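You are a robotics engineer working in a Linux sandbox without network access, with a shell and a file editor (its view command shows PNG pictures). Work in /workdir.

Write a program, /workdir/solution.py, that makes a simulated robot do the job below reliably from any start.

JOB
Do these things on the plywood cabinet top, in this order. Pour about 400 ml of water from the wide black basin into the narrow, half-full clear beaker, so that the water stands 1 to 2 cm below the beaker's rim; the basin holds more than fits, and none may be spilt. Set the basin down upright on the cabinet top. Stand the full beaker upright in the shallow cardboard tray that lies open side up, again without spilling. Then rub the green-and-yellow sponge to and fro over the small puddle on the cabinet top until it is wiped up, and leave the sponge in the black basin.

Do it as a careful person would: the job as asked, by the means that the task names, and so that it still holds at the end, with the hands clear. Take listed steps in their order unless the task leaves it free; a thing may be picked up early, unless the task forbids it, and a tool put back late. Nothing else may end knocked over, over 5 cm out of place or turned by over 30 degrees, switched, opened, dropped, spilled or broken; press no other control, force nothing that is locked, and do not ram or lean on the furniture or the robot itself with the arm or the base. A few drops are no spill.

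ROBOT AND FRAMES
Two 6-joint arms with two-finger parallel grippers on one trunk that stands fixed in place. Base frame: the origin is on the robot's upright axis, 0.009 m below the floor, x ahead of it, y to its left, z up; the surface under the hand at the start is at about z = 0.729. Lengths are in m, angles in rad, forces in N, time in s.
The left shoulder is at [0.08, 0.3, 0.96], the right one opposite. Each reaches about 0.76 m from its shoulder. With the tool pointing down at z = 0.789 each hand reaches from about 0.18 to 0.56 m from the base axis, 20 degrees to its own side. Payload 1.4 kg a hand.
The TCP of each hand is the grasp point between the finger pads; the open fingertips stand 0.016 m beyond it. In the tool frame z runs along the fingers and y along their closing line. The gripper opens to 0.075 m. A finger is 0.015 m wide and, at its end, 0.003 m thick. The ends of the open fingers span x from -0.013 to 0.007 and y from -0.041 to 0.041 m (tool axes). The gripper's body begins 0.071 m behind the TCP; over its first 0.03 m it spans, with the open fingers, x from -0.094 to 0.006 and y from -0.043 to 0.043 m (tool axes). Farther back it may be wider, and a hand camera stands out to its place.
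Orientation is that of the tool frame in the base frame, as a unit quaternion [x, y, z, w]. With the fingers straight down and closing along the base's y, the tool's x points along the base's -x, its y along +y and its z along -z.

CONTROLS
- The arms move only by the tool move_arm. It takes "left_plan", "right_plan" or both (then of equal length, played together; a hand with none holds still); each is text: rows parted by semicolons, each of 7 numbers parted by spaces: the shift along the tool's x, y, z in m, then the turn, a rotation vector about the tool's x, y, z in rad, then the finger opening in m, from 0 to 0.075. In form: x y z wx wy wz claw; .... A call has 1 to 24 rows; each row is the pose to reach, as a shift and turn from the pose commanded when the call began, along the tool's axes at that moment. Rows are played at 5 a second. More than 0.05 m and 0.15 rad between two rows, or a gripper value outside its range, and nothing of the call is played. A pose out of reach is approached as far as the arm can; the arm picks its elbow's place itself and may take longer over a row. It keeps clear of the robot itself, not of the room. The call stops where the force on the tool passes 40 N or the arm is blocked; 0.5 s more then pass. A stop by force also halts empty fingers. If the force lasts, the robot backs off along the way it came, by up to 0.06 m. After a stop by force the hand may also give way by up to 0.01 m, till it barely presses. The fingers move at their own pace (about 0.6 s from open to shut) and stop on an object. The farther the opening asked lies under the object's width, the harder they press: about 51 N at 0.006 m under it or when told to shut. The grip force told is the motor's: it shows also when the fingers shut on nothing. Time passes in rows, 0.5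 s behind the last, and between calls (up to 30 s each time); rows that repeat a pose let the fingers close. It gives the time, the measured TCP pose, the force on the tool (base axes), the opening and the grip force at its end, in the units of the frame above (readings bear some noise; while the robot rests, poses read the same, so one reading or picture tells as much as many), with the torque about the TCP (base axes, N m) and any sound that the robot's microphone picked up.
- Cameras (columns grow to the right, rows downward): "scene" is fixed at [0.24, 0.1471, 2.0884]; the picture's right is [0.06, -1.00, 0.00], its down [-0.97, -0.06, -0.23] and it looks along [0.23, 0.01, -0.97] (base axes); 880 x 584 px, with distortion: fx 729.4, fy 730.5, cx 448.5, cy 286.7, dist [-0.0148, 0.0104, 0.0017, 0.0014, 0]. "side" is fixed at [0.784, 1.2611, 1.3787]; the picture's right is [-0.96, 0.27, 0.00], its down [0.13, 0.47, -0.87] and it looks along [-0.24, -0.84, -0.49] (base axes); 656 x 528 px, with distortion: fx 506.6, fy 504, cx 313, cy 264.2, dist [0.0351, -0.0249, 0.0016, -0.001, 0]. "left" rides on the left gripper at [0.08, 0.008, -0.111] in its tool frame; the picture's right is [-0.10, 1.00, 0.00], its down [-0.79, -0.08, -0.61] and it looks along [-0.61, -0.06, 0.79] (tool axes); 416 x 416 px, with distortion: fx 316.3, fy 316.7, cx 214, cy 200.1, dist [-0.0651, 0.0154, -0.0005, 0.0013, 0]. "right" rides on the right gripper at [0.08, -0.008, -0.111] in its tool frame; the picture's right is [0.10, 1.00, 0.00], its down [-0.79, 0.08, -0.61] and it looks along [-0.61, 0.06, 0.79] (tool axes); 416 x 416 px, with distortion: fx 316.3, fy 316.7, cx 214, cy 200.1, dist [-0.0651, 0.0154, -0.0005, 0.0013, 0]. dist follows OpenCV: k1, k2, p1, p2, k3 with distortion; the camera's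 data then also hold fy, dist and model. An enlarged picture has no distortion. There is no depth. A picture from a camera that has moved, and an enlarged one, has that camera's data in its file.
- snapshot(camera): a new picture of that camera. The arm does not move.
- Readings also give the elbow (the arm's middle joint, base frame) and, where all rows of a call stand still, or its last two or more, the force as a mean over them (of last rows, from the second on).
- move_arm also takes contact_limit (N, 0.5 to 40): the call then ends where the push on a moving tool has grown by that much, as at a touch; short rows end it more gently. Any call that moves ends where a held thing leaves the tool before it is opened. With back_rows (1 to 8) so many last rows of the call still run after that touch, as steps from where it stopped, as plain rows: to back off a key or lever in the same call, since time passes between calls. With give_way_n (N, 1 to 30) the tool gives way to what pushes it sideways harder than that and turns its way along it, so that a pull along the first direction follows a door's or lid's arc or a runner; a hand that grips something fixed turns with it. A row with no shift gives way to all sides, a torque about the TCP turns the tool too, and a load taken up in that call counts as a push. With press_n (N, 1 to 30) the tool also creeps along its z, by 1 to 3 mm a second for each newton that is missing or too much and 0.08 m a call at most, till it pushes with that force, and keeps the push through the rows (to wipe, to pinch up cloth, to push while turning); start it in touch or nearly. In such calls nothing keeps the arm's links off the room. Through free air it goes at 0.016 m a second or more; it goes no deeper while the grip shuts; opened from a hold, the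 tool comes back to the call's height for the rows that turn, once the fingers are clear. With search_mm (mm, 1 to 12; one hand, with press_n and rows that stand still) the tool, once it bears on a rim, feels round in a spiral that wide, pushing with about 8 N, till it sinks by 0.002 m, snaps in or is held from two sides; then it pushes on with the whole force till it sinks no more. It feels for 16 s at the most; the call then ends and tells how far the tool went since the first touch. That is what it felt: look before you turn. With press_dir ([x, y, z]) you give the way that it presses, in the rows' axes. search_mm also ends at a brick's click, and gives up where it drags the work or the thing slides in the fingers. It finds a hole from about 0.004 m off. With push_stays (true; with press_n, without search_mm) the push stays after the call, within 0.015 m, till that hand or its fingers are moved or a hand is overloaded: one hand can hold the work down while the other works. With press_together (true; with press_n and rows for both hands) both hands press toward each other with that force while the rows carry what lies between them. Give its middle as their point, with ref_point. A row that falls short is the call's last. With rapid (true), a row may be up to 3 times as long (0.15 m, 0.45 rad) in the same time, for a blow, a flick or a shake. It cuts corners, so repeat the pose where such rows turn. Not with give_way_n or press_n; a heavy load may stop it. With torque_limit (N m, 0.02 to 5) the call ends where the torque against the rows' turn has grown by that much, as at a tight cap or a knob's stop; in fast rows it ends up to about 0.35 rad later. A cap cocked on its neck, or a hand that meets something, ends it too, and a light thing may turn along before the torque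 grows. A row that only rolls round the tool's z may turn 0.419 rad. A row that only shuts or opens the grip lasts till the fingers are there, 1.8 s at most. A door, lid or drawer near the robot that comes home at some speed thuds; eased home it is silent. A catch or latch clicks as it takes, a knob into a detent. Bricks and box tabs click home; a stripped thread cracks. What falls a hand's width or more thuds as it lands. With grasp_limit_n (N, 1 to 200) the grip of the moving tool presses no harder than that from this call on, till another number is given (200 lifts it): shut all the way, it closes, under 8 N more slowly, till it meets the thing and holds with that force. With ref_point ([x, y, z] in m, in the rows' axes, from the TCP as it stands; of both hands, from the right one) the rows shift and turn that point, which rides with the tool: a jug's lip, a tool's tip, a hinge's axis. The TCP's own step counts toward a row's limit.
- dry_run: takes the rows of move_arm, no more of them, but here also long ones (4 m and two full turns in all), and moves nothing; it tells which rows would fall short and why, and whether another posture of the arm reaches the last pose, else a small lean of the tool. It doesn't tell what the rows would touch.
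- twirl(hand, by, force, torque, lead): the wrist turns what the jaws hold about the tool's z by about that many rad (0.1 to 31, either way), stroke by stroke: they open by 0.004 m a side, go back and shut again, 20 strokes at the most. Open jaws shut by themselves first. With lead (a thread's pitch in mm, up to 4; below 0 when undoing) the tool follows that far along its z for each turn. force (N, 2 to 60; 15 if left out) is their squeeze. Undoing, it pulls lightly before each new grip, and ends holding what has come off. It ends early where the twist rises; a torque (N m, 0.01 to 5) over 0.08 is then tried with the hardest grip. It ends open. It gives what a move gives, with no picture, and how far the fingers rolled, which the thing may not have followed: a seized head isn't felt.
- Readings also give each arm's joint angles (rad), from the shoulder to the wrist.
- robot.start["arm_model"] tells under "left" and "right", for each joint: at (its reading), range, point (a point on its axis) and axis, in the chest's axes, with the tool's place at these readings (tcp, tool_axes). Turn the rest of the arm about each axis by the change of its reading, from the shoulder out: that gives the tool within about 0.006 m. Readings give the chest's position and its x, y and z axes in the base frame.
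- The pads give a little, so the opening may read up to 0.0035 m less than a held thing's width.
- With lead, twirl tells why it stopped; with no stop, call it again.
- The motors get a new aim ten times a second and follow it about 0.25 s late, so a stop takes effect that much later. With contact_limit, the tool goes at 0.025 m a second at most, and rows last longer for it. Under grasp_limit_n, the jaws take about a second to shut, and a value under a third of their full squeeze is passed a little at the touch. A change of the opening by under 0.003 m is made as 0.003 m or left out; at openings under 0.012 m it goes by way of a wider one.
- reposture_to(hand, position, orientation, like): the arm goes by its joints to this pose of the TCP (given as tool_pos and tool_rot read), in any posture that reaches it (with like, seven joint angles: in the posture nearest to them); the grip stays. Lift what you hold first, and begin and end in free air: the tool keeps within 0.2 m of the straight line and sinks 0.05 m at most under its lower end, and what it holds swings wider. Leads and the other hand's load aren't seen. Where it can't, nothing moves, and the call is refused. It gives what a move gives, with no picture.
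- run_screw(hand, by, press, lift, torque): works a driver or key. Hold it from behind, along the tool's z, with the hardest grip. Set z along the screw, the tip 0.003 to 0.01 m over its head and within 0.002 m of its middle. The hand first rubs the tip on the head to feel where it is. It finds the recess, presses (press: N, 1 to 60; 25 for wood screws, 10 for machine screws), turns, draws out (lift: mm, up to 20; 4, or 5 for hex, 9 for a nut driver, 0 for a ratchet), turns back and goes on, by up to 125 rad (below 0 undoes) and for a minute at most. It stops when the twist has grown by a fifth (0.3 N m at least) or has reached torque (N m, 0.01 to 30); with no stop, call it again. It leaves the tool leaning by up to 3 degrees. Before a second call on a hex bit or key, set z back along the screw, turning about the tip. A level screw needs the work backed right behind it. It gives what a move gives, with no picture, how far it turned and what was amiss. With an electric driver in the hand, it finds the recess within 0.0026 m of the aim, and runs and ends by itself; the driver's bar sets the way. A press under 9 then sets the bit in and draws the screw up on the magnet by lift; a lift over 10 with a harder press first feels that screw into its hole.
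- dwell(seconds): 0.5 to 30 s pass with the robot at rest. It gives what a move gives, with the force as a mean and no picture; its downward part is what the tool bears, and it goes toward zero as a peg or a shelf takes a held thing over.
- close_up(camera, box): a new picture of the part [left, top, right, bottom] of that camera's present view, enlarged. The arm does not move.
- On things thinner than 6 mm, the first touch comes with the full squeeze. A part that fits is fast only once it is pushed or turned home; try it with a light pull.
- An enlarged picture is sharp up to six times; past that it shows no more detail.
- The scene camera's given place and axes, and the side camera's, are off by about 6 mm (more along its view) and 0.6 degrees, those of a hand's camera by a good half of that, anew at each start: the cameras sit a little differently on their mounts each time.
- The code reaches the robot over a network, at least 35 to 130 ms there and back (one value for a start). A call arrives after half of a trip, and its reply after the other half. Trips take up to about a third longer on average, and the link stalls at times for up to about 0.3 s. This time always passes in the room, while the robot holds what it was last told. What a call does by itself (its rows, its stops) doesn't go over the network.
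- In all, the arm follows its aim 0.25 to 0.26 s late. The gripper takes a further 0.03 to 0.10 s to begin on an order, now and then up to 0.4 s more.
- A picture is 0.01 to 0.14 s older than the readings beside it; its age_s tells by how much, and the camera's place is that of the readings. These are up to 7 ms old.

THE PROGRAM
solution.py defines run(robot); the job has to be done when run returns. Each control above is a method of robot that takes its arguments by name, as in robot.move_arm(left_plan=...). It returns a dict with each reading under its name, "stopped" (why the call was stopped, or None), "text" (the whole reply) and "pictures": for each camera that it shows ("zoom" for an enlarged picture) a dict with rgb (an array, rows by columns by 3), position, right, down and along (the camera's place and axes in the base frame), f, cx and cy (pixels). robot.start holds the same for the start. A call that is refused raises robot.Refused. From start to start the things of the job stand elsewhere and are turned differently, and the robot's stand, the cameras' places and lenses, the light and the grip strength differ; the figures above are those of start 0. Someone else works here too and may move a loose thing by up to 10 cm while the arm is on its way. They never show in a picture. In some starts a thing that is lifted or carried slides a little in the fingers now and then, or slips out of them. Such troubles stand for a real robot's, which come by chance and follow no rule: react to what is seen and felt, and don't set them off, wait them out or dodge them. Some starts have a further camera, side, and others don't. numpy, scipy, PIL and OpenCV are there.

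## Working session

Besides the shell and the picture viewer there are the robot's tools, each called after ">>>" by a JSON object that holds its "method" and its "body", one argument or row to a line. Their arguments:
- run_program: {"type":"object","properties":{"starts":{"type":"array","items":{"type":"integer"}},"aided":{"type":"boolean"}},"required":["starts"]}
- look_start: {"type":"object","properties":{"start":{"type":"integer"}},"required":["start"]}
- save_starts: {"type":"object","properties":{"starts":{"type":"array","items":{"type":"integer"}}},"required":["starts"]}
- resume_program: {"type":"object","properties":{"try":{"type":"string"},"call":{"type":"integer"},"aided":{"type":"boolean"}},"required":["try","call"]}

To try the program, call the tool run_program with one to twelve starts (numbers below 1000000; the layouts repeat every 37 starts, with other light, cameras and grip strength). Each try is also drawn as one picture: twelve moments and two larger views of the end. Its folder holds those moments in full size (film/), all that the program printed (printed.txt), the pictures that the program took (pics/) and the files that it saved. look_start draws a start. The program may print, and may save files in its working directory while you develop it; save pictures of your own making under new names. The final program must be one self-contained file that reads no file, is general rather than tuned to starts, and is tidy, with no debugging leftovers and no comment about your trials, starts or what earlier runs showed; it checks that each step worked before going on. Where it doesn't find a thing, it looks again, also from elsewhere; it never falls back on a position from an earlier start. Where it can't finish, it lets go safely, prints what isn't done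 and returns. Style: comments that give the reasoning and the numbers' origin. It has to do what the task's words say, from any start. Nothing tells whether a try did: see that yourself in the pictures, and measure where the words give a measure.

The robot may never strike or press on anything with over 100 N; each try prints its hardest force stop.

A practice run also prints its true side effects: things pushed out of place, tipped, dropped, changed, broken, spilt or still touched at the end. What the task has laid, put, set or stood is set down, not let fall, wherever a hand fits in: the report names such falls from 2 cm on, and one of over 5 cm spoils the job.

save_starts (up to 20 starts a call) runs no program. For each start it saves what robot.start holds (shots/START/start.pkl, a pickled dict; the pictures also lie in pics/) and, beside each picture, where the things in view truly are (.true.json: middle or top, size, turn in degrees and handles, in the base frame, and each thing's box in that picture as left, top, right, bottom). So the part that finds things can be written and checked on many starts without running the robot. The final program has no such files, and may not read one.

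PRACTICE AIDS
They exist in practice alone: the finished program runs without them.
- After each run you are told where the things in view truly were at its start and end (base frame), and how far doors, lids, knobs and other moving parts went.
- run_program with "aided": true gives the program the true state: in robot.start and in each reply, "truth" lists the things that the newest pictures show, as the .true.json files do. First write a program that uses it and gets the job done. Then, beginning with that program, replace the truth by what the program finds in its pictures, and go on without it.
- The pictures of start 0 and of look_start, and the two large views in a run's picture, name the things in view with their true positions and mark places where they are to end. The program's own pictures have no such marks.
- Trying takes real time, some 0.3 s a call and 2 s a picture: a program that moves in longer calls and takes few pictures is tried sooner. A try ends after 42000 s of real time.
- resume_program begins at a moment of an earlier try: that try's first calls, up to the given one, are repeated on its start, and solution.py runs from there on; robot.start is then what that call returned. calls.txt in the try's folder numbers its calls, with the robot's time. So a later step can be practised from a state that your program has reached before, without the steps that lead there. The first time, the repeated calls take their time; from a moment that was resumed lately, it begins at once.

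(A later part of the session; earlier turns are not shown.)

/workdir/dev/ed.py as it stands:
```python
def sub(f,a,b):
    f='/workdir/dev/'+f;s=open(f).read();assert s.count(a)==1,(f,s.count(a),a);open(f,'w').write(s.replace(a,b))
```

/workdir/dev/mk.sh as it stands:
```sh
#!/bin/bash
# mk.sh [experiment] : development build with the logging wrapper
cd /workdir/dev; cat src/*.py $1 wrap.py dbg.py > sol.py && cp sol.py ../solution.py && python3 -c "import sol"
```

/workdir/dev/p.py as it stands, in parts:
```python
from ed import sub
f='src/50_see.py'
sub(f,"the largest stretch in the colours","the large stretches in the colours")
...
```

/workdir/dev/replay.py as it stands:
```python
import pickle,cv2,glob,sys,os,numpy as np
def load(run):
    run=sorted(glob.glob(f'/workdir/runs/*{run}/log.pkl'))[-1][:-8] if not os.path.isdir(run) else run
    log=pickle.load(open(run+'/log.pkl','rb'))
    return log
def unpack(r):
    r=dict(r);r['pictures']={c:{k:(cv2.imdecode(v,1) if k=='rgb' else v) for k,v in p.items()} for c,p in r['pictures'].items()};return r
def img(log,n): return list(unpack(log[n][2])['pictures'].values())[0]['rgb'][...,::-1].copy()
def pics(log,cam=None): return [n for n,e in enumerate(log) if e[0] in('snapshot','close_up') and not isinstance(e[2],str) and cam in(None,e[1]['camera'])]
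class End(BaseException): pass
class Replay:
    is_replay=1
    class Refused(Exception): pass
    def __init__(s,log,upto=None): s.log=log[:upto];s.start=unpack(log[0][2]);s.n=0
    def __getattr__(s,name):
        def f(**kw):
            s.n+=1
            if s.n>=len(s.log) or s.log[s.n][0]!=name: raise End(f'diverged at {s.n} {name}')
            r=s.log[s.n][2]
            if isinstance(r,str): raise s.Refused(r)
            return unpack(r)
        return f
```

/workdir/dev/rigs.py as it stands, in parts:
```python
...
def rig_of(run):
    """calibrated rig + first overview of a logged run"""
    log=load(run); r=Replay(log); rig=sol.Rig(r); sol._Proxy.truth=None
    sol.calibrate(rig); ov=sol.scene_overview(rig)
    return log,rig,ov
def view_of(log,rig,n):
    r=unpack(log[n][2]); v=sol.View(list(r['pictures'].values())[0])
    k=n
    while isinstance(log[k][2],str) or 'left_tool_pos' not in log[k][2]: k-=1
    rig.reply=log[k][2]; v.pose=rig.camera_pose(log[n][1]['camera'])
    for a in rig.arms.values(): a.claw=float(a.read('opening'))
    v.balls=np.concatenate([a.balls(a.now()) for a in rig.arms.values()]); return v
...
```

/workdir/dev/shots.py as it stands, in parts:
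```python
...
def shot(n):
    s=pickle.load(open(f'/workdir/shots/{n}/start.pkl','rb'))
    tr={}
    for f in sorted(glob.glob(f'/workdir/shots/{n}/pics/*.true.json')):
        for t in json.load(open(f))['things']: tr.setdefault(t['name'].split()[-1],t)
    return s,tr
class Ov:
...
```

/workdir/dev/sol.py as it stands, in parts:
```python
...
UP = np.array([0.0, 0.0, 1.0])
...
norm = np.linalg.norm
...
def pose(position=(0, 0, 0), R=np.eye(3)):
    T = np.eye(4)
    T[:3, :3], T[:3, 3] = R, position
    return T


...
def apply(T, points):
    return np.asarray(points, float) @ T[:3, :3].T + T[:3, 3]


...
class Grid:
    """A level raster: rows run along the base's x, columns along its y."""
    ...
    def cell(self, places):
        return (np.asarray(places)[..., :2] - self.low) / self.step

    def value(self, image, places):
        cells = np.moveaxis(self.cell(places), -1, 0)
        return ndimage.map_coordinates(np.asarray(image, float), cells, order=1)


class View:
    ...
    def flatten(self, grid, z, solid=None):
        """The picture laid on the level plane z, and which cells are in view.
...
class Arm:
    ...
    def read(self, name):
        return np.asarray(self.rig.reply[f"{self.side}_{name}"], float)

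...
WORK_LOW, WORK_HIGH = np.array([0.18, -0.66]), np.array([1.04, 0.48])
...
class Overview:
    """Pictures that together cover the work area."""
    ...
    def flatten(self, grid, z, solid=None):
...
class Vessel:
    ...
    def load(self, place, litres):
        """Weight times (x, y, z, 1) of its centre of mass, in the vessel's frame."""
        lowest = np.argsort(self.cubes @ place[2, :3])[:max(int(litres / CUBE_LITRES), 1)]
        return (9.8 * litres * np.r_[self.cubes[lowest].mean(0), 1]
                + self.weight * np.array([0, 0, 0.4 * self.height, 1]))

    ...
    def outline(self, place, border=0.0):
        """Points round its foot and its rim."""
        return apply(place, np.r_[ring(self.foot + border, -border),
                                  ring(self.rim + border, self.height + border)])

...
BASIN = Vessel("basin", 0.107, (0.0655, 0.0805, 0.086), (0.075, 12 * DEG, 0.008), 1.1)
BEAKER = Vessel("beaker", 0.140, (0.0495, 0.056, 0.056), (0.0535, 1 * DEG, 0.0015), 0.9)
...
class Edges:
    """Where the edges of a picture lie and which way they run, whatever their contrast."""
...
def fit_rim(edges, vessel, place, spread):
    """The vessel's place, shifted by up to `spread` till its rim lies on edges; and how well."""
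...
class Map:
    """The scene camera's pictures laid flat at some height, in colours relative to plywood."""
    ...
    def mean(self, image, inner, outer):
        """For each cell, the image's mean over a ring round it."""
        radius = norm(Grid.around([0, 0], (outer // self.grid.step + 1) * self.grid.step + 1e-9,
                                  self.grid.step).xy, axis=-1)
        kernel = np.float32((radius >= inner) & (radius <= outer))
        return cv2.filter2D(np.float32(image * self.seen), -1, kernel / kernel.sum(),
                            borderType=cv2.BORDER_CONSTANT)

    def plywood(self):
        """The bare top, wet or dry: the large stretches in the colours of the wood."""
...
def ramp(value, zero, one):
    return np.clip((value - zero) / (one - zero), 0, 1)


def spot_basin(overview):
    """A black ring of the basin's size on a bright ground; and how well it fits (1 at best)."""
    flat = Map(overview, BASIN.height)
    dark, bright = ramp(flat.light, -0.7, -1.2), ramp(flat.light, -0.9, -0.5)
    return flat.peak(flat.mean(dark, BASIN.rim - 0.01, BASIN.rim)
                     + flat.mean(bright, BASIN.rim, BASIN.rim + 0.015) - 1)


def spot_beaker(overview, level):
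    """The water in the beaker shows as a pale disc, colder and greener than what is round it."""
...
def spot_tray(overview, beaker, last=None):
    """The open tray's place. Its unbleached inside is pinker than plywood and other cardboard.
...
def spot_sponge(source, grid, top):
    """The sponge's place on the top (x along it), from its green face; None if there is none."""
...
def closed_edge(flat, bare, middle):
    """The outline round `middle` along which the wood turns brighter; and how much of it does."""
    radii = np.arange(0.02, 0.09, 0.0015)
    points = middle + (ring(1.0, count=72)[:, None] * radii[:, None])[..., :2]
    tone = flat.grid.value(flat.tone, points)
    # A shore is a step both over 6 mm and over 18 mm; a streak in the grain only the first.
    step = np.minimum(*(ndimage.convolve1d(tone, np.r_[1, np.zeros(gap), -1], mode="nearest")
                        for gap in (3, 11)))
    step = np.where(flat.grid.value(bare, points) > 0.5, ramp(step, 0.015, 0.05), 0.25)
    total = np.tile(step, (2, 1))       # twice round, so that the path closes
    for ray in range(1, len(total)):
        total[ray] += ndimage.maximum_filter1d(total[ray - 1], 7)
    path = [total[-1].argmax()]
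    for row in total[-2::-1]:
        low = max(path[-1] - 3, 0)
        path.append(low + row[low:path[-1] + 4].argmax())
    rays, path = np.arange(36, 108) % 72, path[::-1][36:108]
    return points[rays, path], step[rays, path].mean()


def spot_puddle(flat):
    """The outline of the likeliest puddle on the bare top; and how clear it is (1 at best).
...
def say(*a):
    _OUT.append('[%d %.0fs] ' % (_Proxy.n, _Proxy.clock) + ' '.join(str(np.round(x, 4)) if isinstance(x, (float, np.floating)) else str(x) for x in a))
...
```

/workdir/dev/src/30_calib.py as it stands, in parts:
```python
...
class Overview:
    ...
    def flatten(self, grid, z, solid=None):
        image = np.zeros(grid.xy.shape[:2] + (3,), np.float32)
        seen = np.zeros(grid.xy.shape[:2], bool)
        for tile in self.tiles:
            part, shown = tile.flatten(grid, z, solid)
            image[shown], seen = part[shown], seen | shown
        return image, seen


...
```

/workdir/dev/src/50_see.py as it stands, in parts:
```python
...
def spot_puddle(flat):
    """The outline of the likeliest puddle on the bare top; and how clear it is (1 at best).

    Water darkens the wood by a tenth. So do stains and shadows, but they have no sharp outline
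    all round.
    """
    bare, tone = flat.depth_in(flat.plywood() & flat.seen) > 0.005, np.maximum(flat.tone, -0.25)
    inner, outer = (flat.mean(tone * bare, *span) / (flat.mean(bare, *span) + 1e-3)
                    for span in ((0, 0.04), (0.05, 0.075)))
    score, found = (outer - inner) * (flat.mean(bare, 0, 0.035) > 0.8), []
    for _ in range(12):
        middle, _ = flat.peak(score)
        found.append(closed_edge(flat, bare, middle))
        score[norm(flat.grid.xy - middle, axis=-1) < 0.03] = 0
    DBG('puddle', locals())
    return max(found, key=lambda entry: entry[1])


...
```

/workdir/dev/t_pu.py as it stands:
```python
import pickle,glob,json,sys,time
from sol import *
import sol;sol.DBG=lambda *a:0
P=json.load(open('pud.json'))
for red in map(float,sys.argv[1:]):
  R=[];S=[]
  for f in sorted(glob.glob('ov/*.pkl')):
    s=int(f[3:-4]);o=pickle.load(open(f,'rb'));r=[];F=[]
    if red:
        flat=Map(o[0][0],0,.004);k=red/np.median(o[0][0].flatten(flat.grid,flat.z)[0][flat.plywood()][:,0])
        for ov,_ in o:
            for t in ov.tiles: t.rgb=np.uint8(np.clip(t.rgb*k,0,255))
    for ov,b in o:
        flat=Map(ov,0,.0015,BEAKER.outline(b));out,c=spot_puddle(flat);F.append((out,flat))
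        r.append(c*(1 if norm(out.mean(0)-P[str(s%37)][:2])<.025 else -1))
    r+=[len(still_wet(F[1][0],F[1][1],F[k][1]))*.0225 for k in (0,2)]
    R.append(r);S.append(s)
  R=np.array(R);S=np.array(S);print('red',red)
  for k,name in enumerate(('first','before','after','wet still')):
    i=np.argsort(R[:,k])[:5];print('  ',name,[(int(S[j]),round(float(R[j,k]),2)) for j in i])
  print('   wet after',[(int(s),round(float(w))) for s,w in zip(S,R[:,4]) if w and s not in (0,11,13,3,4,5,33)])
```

```bash
cd /workdir/dev; cat > mkov2.py <<'E'
from rigs import *
from sol import *
import re
for s in sys.argv[1:]:
    d=sorted(glob.glob(f'/workdir/runs/*_start{s}'))[-1]
    t=open(d+'/say.txt').read()
    log,rig,ov=rig_of(d)
    sc=[n for n in pics(log,'scene')];groups=[n for n in sc if n-1 not in sc and all(n+k in sc for k in range(6))]
    nw=int((re.findall(r'\[(\d+) \S+ WET',t) or [999])[0]);nb=int(re.findall(r'\[(\d+) \S+ puddle',t)[1])
    out=[]
    for n in (groups[0],max(g for g in groups if g<nb),max(g for g in groups if g<nw)):
        b=[m for m in re.findall(r'\[(\d+) \S+ found beaker \[(.*?)\]',t) if int(m[0])>=n][0][1]
        out.append((Overview(rig.top,[view_of(log,rig,n+k) for k in range(4)]),pose([*map(float,b.split()),rig.top])))
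    pickle.dump(out,open(f'ov/{s}.pkl','wb'))
E
python3 mkov2.py 58 53 >/dev/null & python3 mkov2.py 42 >/dev/null; wait
cat > v_ov.py <<'E'
import pickle,sys,sol
from sol import *
sol.DBG=lambda *a:0
rows=[]
for s in sys.argv[2:]:
    ov,b=pickle.load(open(f'ov/{s}.pkl','rb'))[int(sys.argv[1])]
    flat=Map(ov,0,.0015,BEAKER.outline(b));im=np.uint8(ov.flatten(flat.grid,flat.z)[0])[...,::-1].copy()
    out,c=spot_puddle(flat);print(s,c,out.mean(0))
    t=cv2.cvtColor(np.uint8(np.clip(128+500*flat.tone,0,255)),cv2.COLOR_GRAY2BGR)
    cv2.drawContours(im,cv2.findContours(np.uint8(flat.plywood()),cv2.RETR_LIST,1)[0],-1,(255,0,0),1)
    cv2.polylines(t,[np.int32(flat.grid.cell(out)[:,::-1])],1,(0,0,255),1)
    w=cv2.cvtColor(np.uint8(np.clip(128+600*flat.warm,0,255)),cv2.COLOR_GRAY2BGR)
    rows.append(np.hstack([x[::-1,::-1] for x in (im,t,w)]))
cv2.imwrite('/tmp/v.png',cv2.resize(np.vstack(rows),None,fx=.7,fy=.7,interpolation=cv2.INTER_AREA))
E
python3 v_ov.py 0 58 53; grep -E "puddle|plan pitch|WET" ../runs/025_start{53,42}/say.txt
```

```text
58 0.8818818106150524 [0.637 0.433]
53 0.9419618625522891 [0.3809 0.0679]
../runs/025_start53/say.txt:[40 60s] puddle [([0.38, 0.07], 0.94), ([0.39, 0.05], 0.9)]
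../runs/025_start53/say.txt:[40 60s] plan pitch 40 yaws [-5, 1] spot [0.668 0.23 ] [-137, -120]
../runs/025_start53/say.txt:[112 162s] plan pitch 30 yaws [36, 5] spot [ 0.5523 -0.269 ] False
../runs/025_start53/say.txt:[152 206s] puddle [([0.38, 0.07], 0.95), ([0.38, 0.05], 0.9)]
../runs/025_start53/say.txt:[162 224s] best reach the puddle 1.0
../runs/025_start53/say.txt:[178 247s] WET cm2 0.0 
../runs/025_start42/say.txt:[40 61s] puddle [([0.4, 0.07], 1.0), ([0.77, 0.44], 0.63)]
../runs/025_start42/say.txt:[40 61s] plan pitch 40 yaws [9, 9] spot [0.674 0.134] [-141, -135]
../runs/025_start42/say.txt:[136 187s] plan pitch 30 yaws [33, 6] spot [ 0.4955 -0.2583] False
../runs/025_start42/say.txt:[176 231s] puddle [([0.4, 0.07], 1.0), ([0.68, 0.23], 0.62)]
../runs/025_start42/say.txt:[186 251s] best reach the puddle 1.0
../runs/025_start42/say.txt:[202 278s] WET cm2 0.0 
```

View /tmp/v.png

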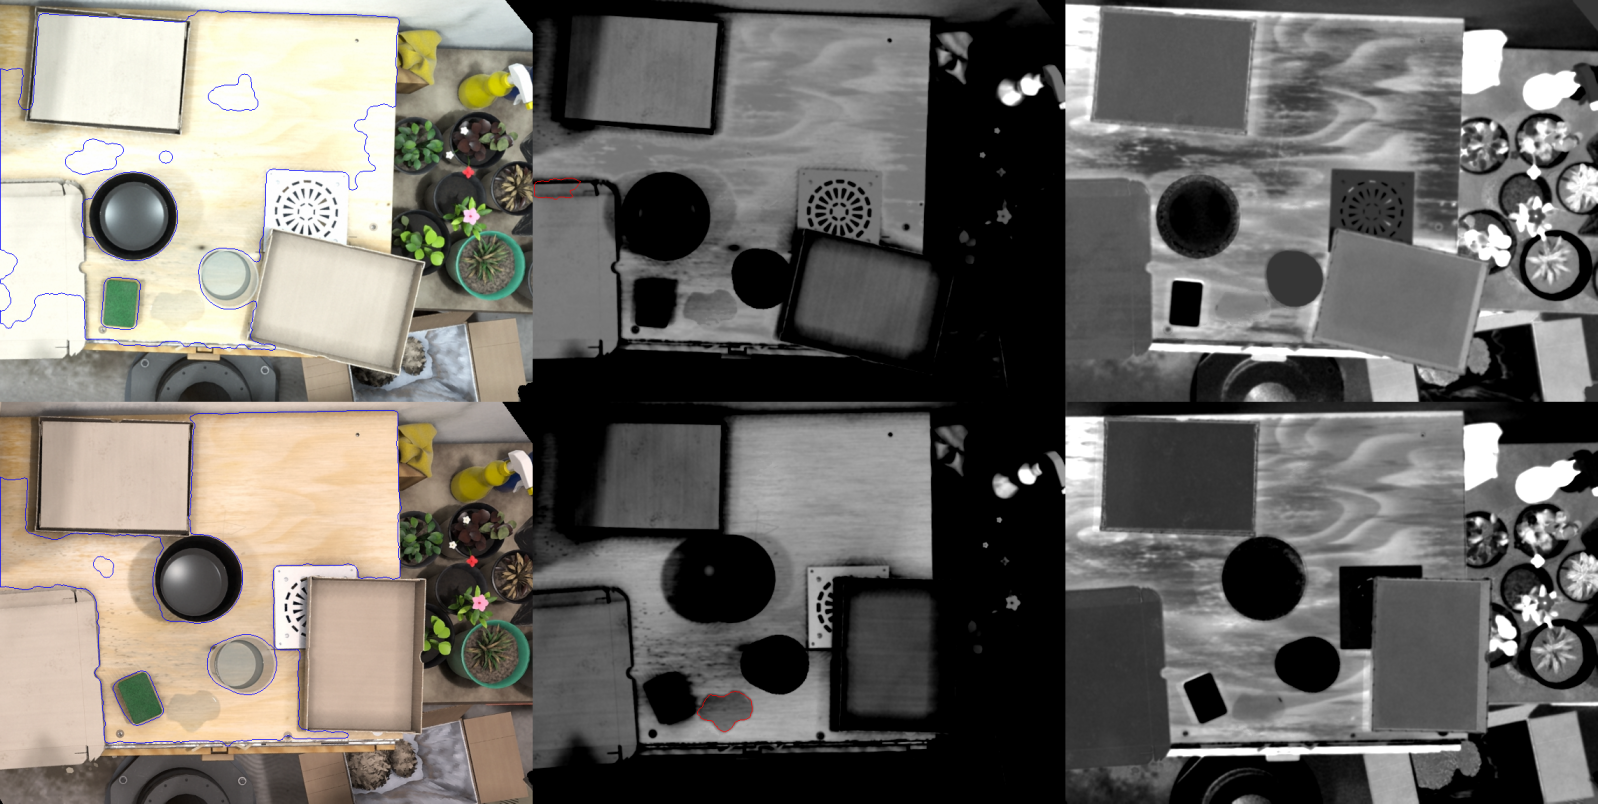

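```bash
cd /workdir/dev; cat > t_c.py <<'E'
import pickle,sys,sol
from sol import *
def D(t,l):
    if t=='puddle': print([(o.mean(0).round(2).tolist(),round(float(c),2)) for o,c in l['found']])
sol.DBG=D
for ov,b in pickle.load(open('ov/58.pkl','rb'))[:2]:
    flat=Map(ov,0,.0015,BEAKER.outline(b));spot_puddle(flat)
    im=ov.flatten(flat.grid,flat.z)[0];print(np.median(im[flat.plywood()],0),[flat.grid.value(im[...,k],np.array([[.38,.1],[.44,.12],[.9,-.1]])).round() for k in range(3)])
E
python3 t_c.py; cat shots.py; cat > t_ex.py <<'E'
from shots import *
from sol import *
import os
R=[]
for n in sorted(map(int,os.listdir('/workdir/shots'))):
    st,tr=shot(n);ov=Ov(st,tr);g=Grid([.8,-.25],[.95,0],.004);im,seen=ov.flatten(g,ov.top);R.append([n,*np.median(im[seen],0)])
R=np.array(R);print(R[np.argsort(-R[:,1:].sum(1))][np.r_[0:12,-6:0]].astype(int).tolist())
E
python3 t_ex.py
```

```text
[([0.79, 0.39], 0.71), ([0.97, 0.37], 0.34), ([0.97, 0.09], 0.59), ([0.78, 0.11], 0.66), ([0.76, 0.42], 0.82), ([0.93, 0.08], 0.61), ([0.64, 0.43], 0.88), ([0.88, 0.38], 0.37), ([0.65, 0.32], 0.52), ([0.8, 0.41], 0.7), ([0.94, 0.37], 0.34), ([0.62, 0.32], 0.55)]
[252.962  250.4997 226.1316] [array([240., 254., 254.]), array([237., 247., 255.]), array([213., 220., 231.])]
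[([0.79, 0.4], 0.71), ([0.96, 0.37], 0.32), ([0.97, 0.09], 0.59), ([0.79, 0.12], 0.66), ([0.76, 0.38], 0.61), ([0.62, 0.32], 0.59), ([0.93, 0.08], 0.62), ([0.76, 0.42], 0.81), ([0.65, 0.32], 0.54), ([0.64, 0.43], 0.88), ([0.88, 0.39], 0.39), ([0.9, 0.08], 0.58)]
[252.7221 249.7135 223.0455] [array([238., 255., 255.]), array([235., 251., 255.]), array([211., 224., 233.])]
import pickle,json,glob,numpy as np,sol
def shot(n):
    s=pickle.load(open(f'/workdir/shots/{n}/start.pkl','rb'))
    tr={}
    for f in sorted(glob.glob(f'/workdir/shots/{n}/pics/*.true.json')):
        for t in json.load(open(f))['things']: tr.setdefault(t['name'].split()[-1],t)
    return s,tr
class Ov:
    def __init__(s,st,tr):
        s.v=sol.View(st['pictures']['scene']); s.top=tr['top']['top'][2]; s.flatten=s.v.flatten
        b,_=sol.spot_basin(s); s.v.pose=sol.pose([*(np.array(tr['basin']['centre'][:2])-b),0])@s.v.pose; s.pose=s.v.pose
[[58, 254, 254, 232], [42, 254, 253, 213], [33, 254, 241, 204], [61, 249, 236, 210], [9, 252, 233, 211], [1, 245, 235, 211], [27, 241, 233, 218], [74, 247, 236, 209], [13, 228, 239, 225], [40, 240, 234, 216], [54, 243, 235, 210], [64, 247, 234, 206], [7, 205, 195, 168], [77, 199, 197, 171], [17, 204, 192, 165], [44, 193, 188, 171], [20, 199, 187, 164], [76, 186, 187, 166]]
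```

```bash
cd /workdir/dev; cp -r src src_ctx5; python3 - <<'E'
from ed import sub
sub('src/50_see.py','''    score, found = (outer - inner) * (flat.mean(bare, 0, 0.035) > 0.8), []
''','''    # Fingers that point down reach 0.56 m from the robot's axis, pitched ones a little farther.
    possible = (flat.mean(bare, 0, 0.035) > 0.8) & (norm(flat.grid.xy, axis=-1) < 0.62)
    score, found = (outer - inner) * possible, []
''')
E
./mk.sh; python3 t_c.py; (python3 t_pu.py 0 258 > /tmp/a.txt &  python3 t_pu.py 275 290 > /tmp/b.txt; wait); cat /tmp/a.txt /tmp/b.txt
```

```text
[([0.55, -0.05], 0.29), ([0.42, 0.29], 0.35), ([0.39, 0.16], 0.45), ([0.38, 0.1], 0.81), ([0.49, 0.08], 0.47), ([0.52, 0.31], 0.27), ([0.53, 0.07], 0.38), ([0.38, 0.13], 0.77), ([0.57, -0.06], 0.21), ([0.48, 0.28], 0.34), ([0.35, -0.03], 0.34), ([0.52, 0.04], 0.26)]
[252.962  250.4997 226.1316] [array([240., 254., 254.]), array([237., 247., 255.]), array([213., 220., 231.])]
[([0.39, 0.16], 0.44), ([0.38, 0.1], 0.8), ([0.55, -0.06], 0.28), ([0.48, 0.05], 0.56), ([0.53, 0.32], 0.33), ([0.49, 0.08], 0.47), ([0.53, 0.07], 0.42), ([0.38, 0.13], 0.76), ([0.43, -0.05], 0.27), ([0.5, 0.01], 0.42), ([0.49, -0.05], 0.31), ([0.58, -0.06], 0.19)]
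[252.7221 249.7135 223.0455] [array([238., 255., 255.]), array([235., 251., 255.]), array([211., 224., 233.])]
red 0.0
   first [(58, 0.81), (14, 0.81), (15, 0.82), (30, 0.87), (36, 0.88)]
   before [(58, 0.8), (36, 0.88), (8, 0.9), (7, 0.9), (14, 0.91)]
   after [(20, -0.7), (34, -0.7), (17, -0.7), (16, -0.67), (28, -0.67)]
   wet still [(30, 45.49), (17, 56.34), (14, 60.84), (22, 60.86), (58, 61.11)]
   wet after [(58, 60)]
red 258.0
   first [(58, -0.73), (13, 0.76), (14, 0.8), (15, 0.81), (36, 0.87)]
   before [(58, -0.71), (13, 0.77), (36, 0.87), (27, 0.89), (8, 0.9)]
   after [(58, -0.73), (20, -0.71), (17, -0.7), (34, -0.7), (28, -0.68)]
   wet still [(58, 29.68), (30, 45.27), (17, 58.27), (14, 59.47), (22, 61.2)]
   wet after [(18, 2), (58, 30)]
red 275.0
   first [(27, -0.9), (58, -0.9), (32, -0.87), (22, -0.86), (36, -0.86)]
   before [(58, -0.9), (27, -0.87), (36, -0.8), (24, -0.78), (28, -0.75)]
   after [(58, -0.88), (27, -0.87), (36, -0.8), (24, -0.78), (28, -0.77)]
   wet still [(1, 7.74), (24, 11.03), (31, 11.79), (13, 12.33), (23, 13.5)]
   wet after [(1, 29), (10, 2), (12, 29), (14, 2), (15, 4), (16, 20), (17, 13), (18, 28), (20, 9), (21, 14), (22, 29), (23, 30), (24, 38), (26, 22), (27, 21), (28, 36), (30, 12), (31, 26), (32, 26), (34, 4), (36, 18), (42, 27), (58, 82), (6, 25), (7, 7), (8, 17)]
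red 290.0
   first [(27, -0.9), (58, -0.9), (18, -0.87), (20, -0.86), (32, -0.83)]
   before [(58, -0.9), (18, -0.89), (32, -0.87), (4, -0.85), (36, -0.81)]
   after [(18, -0.9), (58, -0.9), (27, -0.87), (32, -0.86), (36, -0.81)]
   wet still [(20, 0.0), (22, 0.0), (17, 0.0), (31, 0.0), (5, 0.0)]
   wet after [(1, 35), (12, 21), (14, 27), (15, 28), (16, 25), (17, 26), (18, 32), (20, 22), (21, 53), (22, 24), (23, 19), (24, 40), (25, 34), (26, 23), (27, 2), (28, 31), (29, 16), (30, 36), (31, 25), (32, 19), (34, 27), (36, 27), (53, 3), (58, 84), (6, 26), (7, 24), (8, 16), (9, 23)]
```

```bash
cd /workdir/dev; cat > v_ov.py <<'E'
import pickle,sys,sol
from sol import *
sol.DBG=lambda *a:0
rows=[];red=float(sys.argv[2])
for s in sys.argv[3:]:
    ov,b=pickle.load(open(f'ov/{s}.pkl','rb'))[int(sys.argv[1])]
    if red:
        flat=Map(ov,0,.004);k=red/np.median(ov.flatten(flat.grid,flat.z)[0][flat.plywood()][:,0])
        for t in ov.tiles: t.rgb=np.uint8(np.clip(t.rgb*k,0,255))
    flat=Map(ov,0,.0015,BEAKER.outline(b));im=np.uint8(ov.flatten(flat.grid,flat.z)[0])[...,::-1].copy()
    out,c=spot_puddle(flat);print(s,round(c,2),out.mean(0))
    t=cv2.cvtColor(np.uint8(np.clip(160+500*flat.tone,0,255)),cv2.COLOR_GRAY2BGR)
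    cv2.drawContours(im,cv2.findContours(np.uint8(flat.plywood()),cv2.RETR_LIST,1)[0],-1,(255,0,0),1)
    cv2.polylines(t,[np.int32(flat.grid.cell(out)[:,::-1])],1,(0,0,255),1)
    rows.append(np.vstack([x[50:350,380:][::-1,::-1] for x in (im,t)]))
cv2.imwrite('/tmp/v.png',cv2.resize(np.hstack(rows),None,fx=.7,fy=.7,interpolation=cv2.INTER_AREA))
E
python3 v_ov.py 1 275 27 36 24 28 22
```

```text
27 0.9 [ 0.6037 -0.0995]
36 0.8 [ 0.5676 -0.2041]
24 0.78 [ 0.4894 -0.1896]
28 0.75 [0.5314 0.0327]
22 0.57 [0.5445 0.0636]
```

View /tmp/v.png

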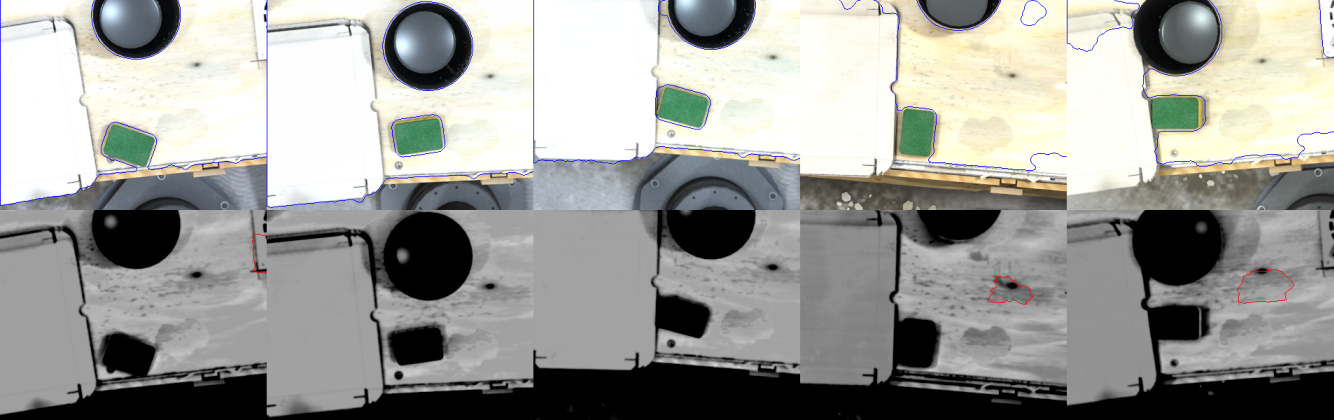

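```bash
cd /workdir/dev; python3 - <<'E'
from ed import sub
sub('src/50_see.py','''    step = np.where(flat.grid.value(bare, points) > 0.5, ramp(step, 0.015, 0.05), 0.25)
''','''    step = ramp(step, 0.015, 0.05) * ramp(step, 0.26, 0.18)      # higher ones are a thing's edge
    step = np.where(flat.grid.value(bare, points) > 0.5, step, 0.25)
''')
E
./mk.sh; (python3 t_pu.py 0 > /tmp/a.txt &  python3 t_pu.py 266 > /tmp/b.txt; wait); cat /tmp/a.txt /tmp/b.txt
cat > t_hp.py <<'E'
from rigs import *
from sol import *
import json,re,io,contextlib
P=json.load(open('pud.json'));rows=[]
for s in sys.argv[1:]:
    d=sorted(glob.glob(f'/workdir/runs/*_start{s}'))[-1]
    with contextlib.redirect_stdout(io.StringIO()): log,rig,ov=rig_of(d)
    sol.DBG=lambda *a:0
    b=pickle.load(open(f'ov/{s}.pkl','rb'))[0][1]
    V=[view_of(log,rig,n) for n in pics(log,'left')[:5]+pics(log,'right')[:5]]
    r=[]
    for tiles in [V]+[[v] for v in V]:
        try:
            flat=Map(Overview(rig.top,tiles),0,.0015,BEAKER.outline(b));out,c=spot_puddle(flat);r.append(round(float(c*(1 if norm(out.mean(0)-P[str(int(s)%37)][:2])<.025 else -1)),2))
        except Exception as e: r.append(None)
    print(s,r)
    o=Overview(rig.top,V);flat=Map(o,0,.0015);rows.append(np.uint8(o.flatten(flat.grid,flat.z)[0])[::-1,::-1,::-1])
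cv2.imwrite('/tmp/v.png',cv2.resize(np.hstack(rows),None,fx=.5,fy=.5,interpolation=cv2.INTER_AREA))
E
python3 t_hp.py 58 42 33 27
```

```text
red 0.0
   first [(58, 0.81), (14, 0.81), (15, 0.82), (30, 0.87), (36, 0.88)]
   before [(58, 0.8), (36, 0.88), (8, 0.9), (7, 0.9), (14, 0.91)]
   after [(20, -0.7), (34, -0.7), (17, -0.7), (16, -0.67), (28, -0.67)]
   wet still [(30, 45.49), (17, 56.34), (14, 60.84), (22, 60.86), (58, 61.11)]
   wet after [(58, 60)]
red 266.0
   first [(58, -0.78), (13, -0.68), (36, 0.58), (27, 0.6), (18, 0.62)]
   before [(13, -0.72), (27, -0.64), (18, -0.63), (36, -0.56), (58, -0.56)]
   after [(20, -0.74), (17, -0.72), (13, -0.72), (34, -0.72), (53, -0.7)]
   wet still [(58, 11.79), (36, 12.51), (27, 23.2), (18, 23.87), (13, 24.23)]
   wet after [(1, 2), (12, 10), (18, 29), (22, 2), (27, 30), (31, 22), (32, 2), (36, 16), (42, 1), (58, 27)]
58 [-0.8, 0.56, -0.42, -0.25, -0.25, -0.25, -0.26, -0.43, -0.57, -0.25, -0.25]
42 [-0.87, 0.71, -0.64, -0.27, -0.28, -0.39, -0.46, -0.5, -0.53, -0.65, -0.53]
33 [0.96, 0.99, 0.86, -0.63, -0.25, -0.34, -0.3, -0.64, -0.42, -0.89, 0.62]
27 [0.9, 0.87, 0.76, -0.25, -0.25, -0.49, -0.74, 0.64, -0.25, -0.74, -0.4]
```

View /tmp/v.png

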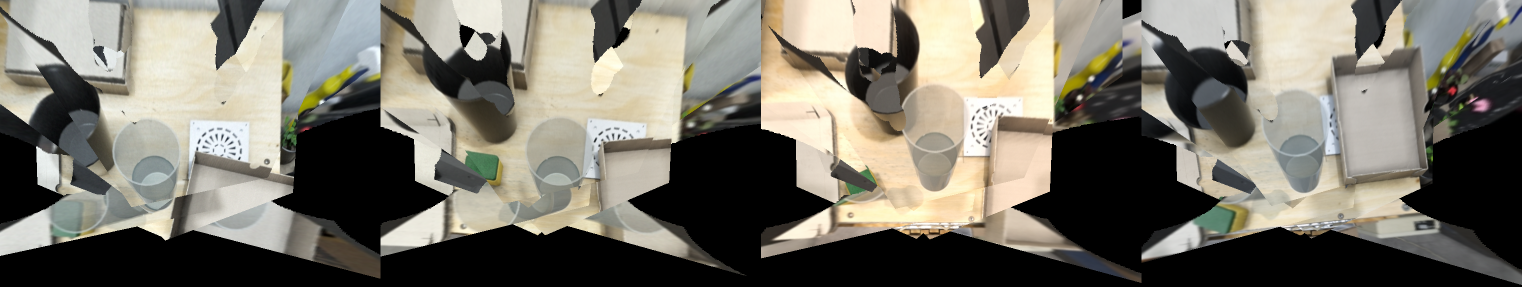

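```bash
cd /workdir/dev; python3 - <<'E'
from ed import sub
sub('src/30_calib.py','''        image = np.zeros(grid.xy.shape[:2] + (3,), np.float32)
        seen = np.zeros(grid.xy.shape[:2], bool)
        for tile in self.tiles:
            part, shown = tile.flatten(grid, z, solid)
            image[shown], seen = part[shown], seen | shown
        return image, seen
''','''        """Each cell as the picture shows it that was taken most nearly from above."""
        image = np.zeros(grid.xy.shape[:2] + (3,), np.float32)
        nearest = np.full(grid.xy.shape[:2], np.inf)
        for tile in self.tiles:
            part, shown = tile.flatten(grid, z, solid)
            aside = norm(grid.xy - tile.pose[:2, 3], axis=-1)
            better = shown & (aside <= nearest)
            image[better], nearest[better] = part[better], aside[better]
        return image, nearest < np.inf
''')
E
./mk.sh; python3 t_hp.py 58 42 33 27
```

```text
58 [-0.72, 0.56, -0.42, -0.25, -0.25, -0.25, -0.26, -0.43, -0.57, -0.25, -0.25]
42 [-0.73, 0.71, -0.64, -0.27, -0.28, -0.39, -0.46, -0.5, -0.53, -0.65, -0.53]
33 [-0.85, 0.99, 0.86, -0.63, -0.25, -0.34, -0.3, -0.64, -0.42, -0.89, 0.62]
27 [0.9, 0.87, 0.76, -0.25, -0.25, -0.49, -0.74, 0.64, -0.25, -0.74, -0.4]
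```

View /tmp/v.png

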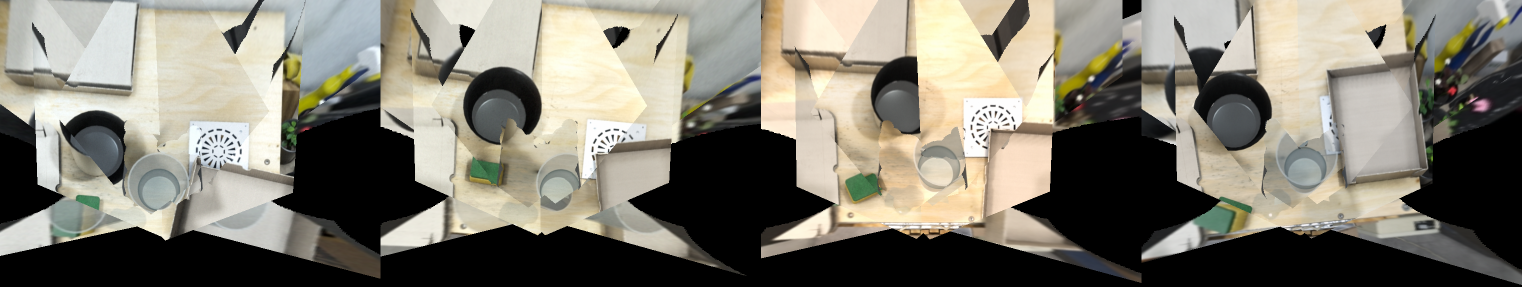

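```bash
cd /workdir/dev; cat > t_hp.py <<'E'
from rigs import *
from sol import *
import json,re,io,contextlib,warnings
warnings.simplefilter('ignore')
P=json.load(open('pud.json'));D=sol.DBG
for s in sys.argv[1:]:
    d=sorted(glob.glob(f'/workdir/runs/*_start{s}'))[-1]
    with contextlib.redirect_stdout(io.StringIO()): log,rig,ov=rig_of(d)
    sol.DBG=lambda *a:0
    b=pickle.load(open(f'ov/{s}.pkl','rb'))[0][1]
    V=[view_of(log,rig,n) for n in pics(log,'left')[:5]+pics(log,'right')[:5]]
    g=Grid(WORK_LOW,WORK_HIGH,.001)
    def ves(v):
        def f(o):
            m,c=spot_basin(o) if v is BASIN else spot_beaker(o,.07)
            if c<.3: return None
            r=pose([*m,rig.top])
            for view in o.tiles:
                p,c=fit_rim(Edges(view,apply(r,v.height*UP)),v,r,[.02,.02,0])
                if c>.4: return p[:2,3]
        return f
    def pud(o):
        out,c=spot_puddle(Map(o,0,.0015,BEAKER.outline(b)));return out.mean(0) if c>.77 else None
    def tray(o):
        p,c=spot_tray(o,b);return p[:2,3] if c>.25 else None
    def sp(o):
        p=spot_sponge(o,g,rig.top);return None if p is None else p[:2,3]
    out=[]
    for f in (ves(BASIN),ves(BEAKER),tray,sp,pud):
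        ref=f(ov);t=''
        for tiles in [V]+[[v] for v in V]:
            try: r=f(Overview(rig.top,tiles));t+='.' if r is None else '+' if norm(r-ref)<.015 else 'o' if norm(r-ref)<.04 else 'X'
            except Exception as e: t+='e'
        out.append(t[0]+'|'+t[1:])
    print(s,*out,flush=True)
E
python3 t_hp.py 58 42 33 27 14 > /tmp/a.txt & python3 t_hp.py 53 36 22 24 17 >/tmp/b.txt; wait; cat /tmp/a.txt /tmp/b.txt
```

```text
58 +|.......... +|++.+++..++ +|.....o.... .|.......... .|..........
42 +|.++...+.+. +|++.++++.++ o|.......... +|+...+..... .|..........
33 +|.++....... +|+..++.+.++ +|.......... +|+......... X|++......X.
27 +|........+. +|.+.+....++ +|.+.+++.+.X .|.......... +|+.........
14 +|.++.....+. +|.+.++++..+ +|.....+.... +|.......... X|........X.
53 +|.++...+.+. +|++X++++.++ +|.....X.... +|.......... X|..........
36 +|........+. +|+..++++.++ +|.....o.... +|+......... +|+.........
22 +|.......... +|...++.+.++ o|.o.+.+.+.o +|+......... X|+o....+.X.
24 +|.++....... +|...++++.++ +|.....+.... +|+......... X|++...+..X.
17 +|........+. +|++.++...++ .|.X.o.+.+.+ +|+......... +|..........
```

```bash
cd /workdir/dev; python3 - <<'E'
from ed import sub
sub('src/30_calib.py','''            aside = norm(grid.xy - tile.pose[:2, 3], axis=-1)
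''','''            aside = norm(grid.xy - tile.pose[:2, 3], axis=-1)
            shared = shown & (nearest < np.inf) & (aside != nearest)
            if shared.sum() > 500:      # from another place, the camera exposed differently
                part = part * np.median((image[shared] + 10) / (part[shared] + 10), 0)
''')
E
./mk.sh; sed -i 's/for tiles in \[V\]+\[\[v\] for v in V\]:/for tiles in [V,V[:5]]:/' t_hp.py; cat >> t_hp.py <<'E'
    o=Overview(rig.top,V);flat=Map(o,0,.0015,BEAKER.outline(b));im=np.uint8(np.clip(o.flatten(flat.grid,flat.z)[0],0,255))[...,::-1].copy()
    cv2.polylines(im,[np.int32(flat.grid.cell(spot_puddle(flat)[0])[:,::-1])],1,(0,0,255),1);cv2.imwrite(f'/tmp/h{s}.png',im[50:400,300:][::-1,::-1])
E
python3 t_hp.py 58 42 33 27 14 > /tmp/a.txt & python3 t_hp.py 53 36 22 24 17 >/tmp/b.txt; wait; cat /tmp/a.txt /tmp/b.txt; python3 -c "
import cv2,numpy as np
cv2.imwrite('/tmp/v.png',cv2.resize(np.vstack([np.hstack([cv2.imread(f'/tmp/h{s}.png') for s in r]) for r in ((58,42,33,27,14),(53,36,22,24,17))]),None,fx=.65,fy=.65,interpolation=cv2.INTER_AREA))"
```

```text
58 +|+ +|+ +|. .|. .|.
42 +|+ +|+ o|. +|+ X|.
33 +|+ X|+ X|. +|+ X|+
27 +|+ +|+ +|+ .|. +|+
14 +|+ +|+ +|. +|. X|.
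53 +|+ +|+ +|X +|. .|X
36 +|+ +|+ +|. +|+ +|+
22 +|+ +|+ +|+ +|+ +|+
24 +|+ +|+ +|. +|+ X|+
17 +|+ +|+ +|X +|+ X|.
```

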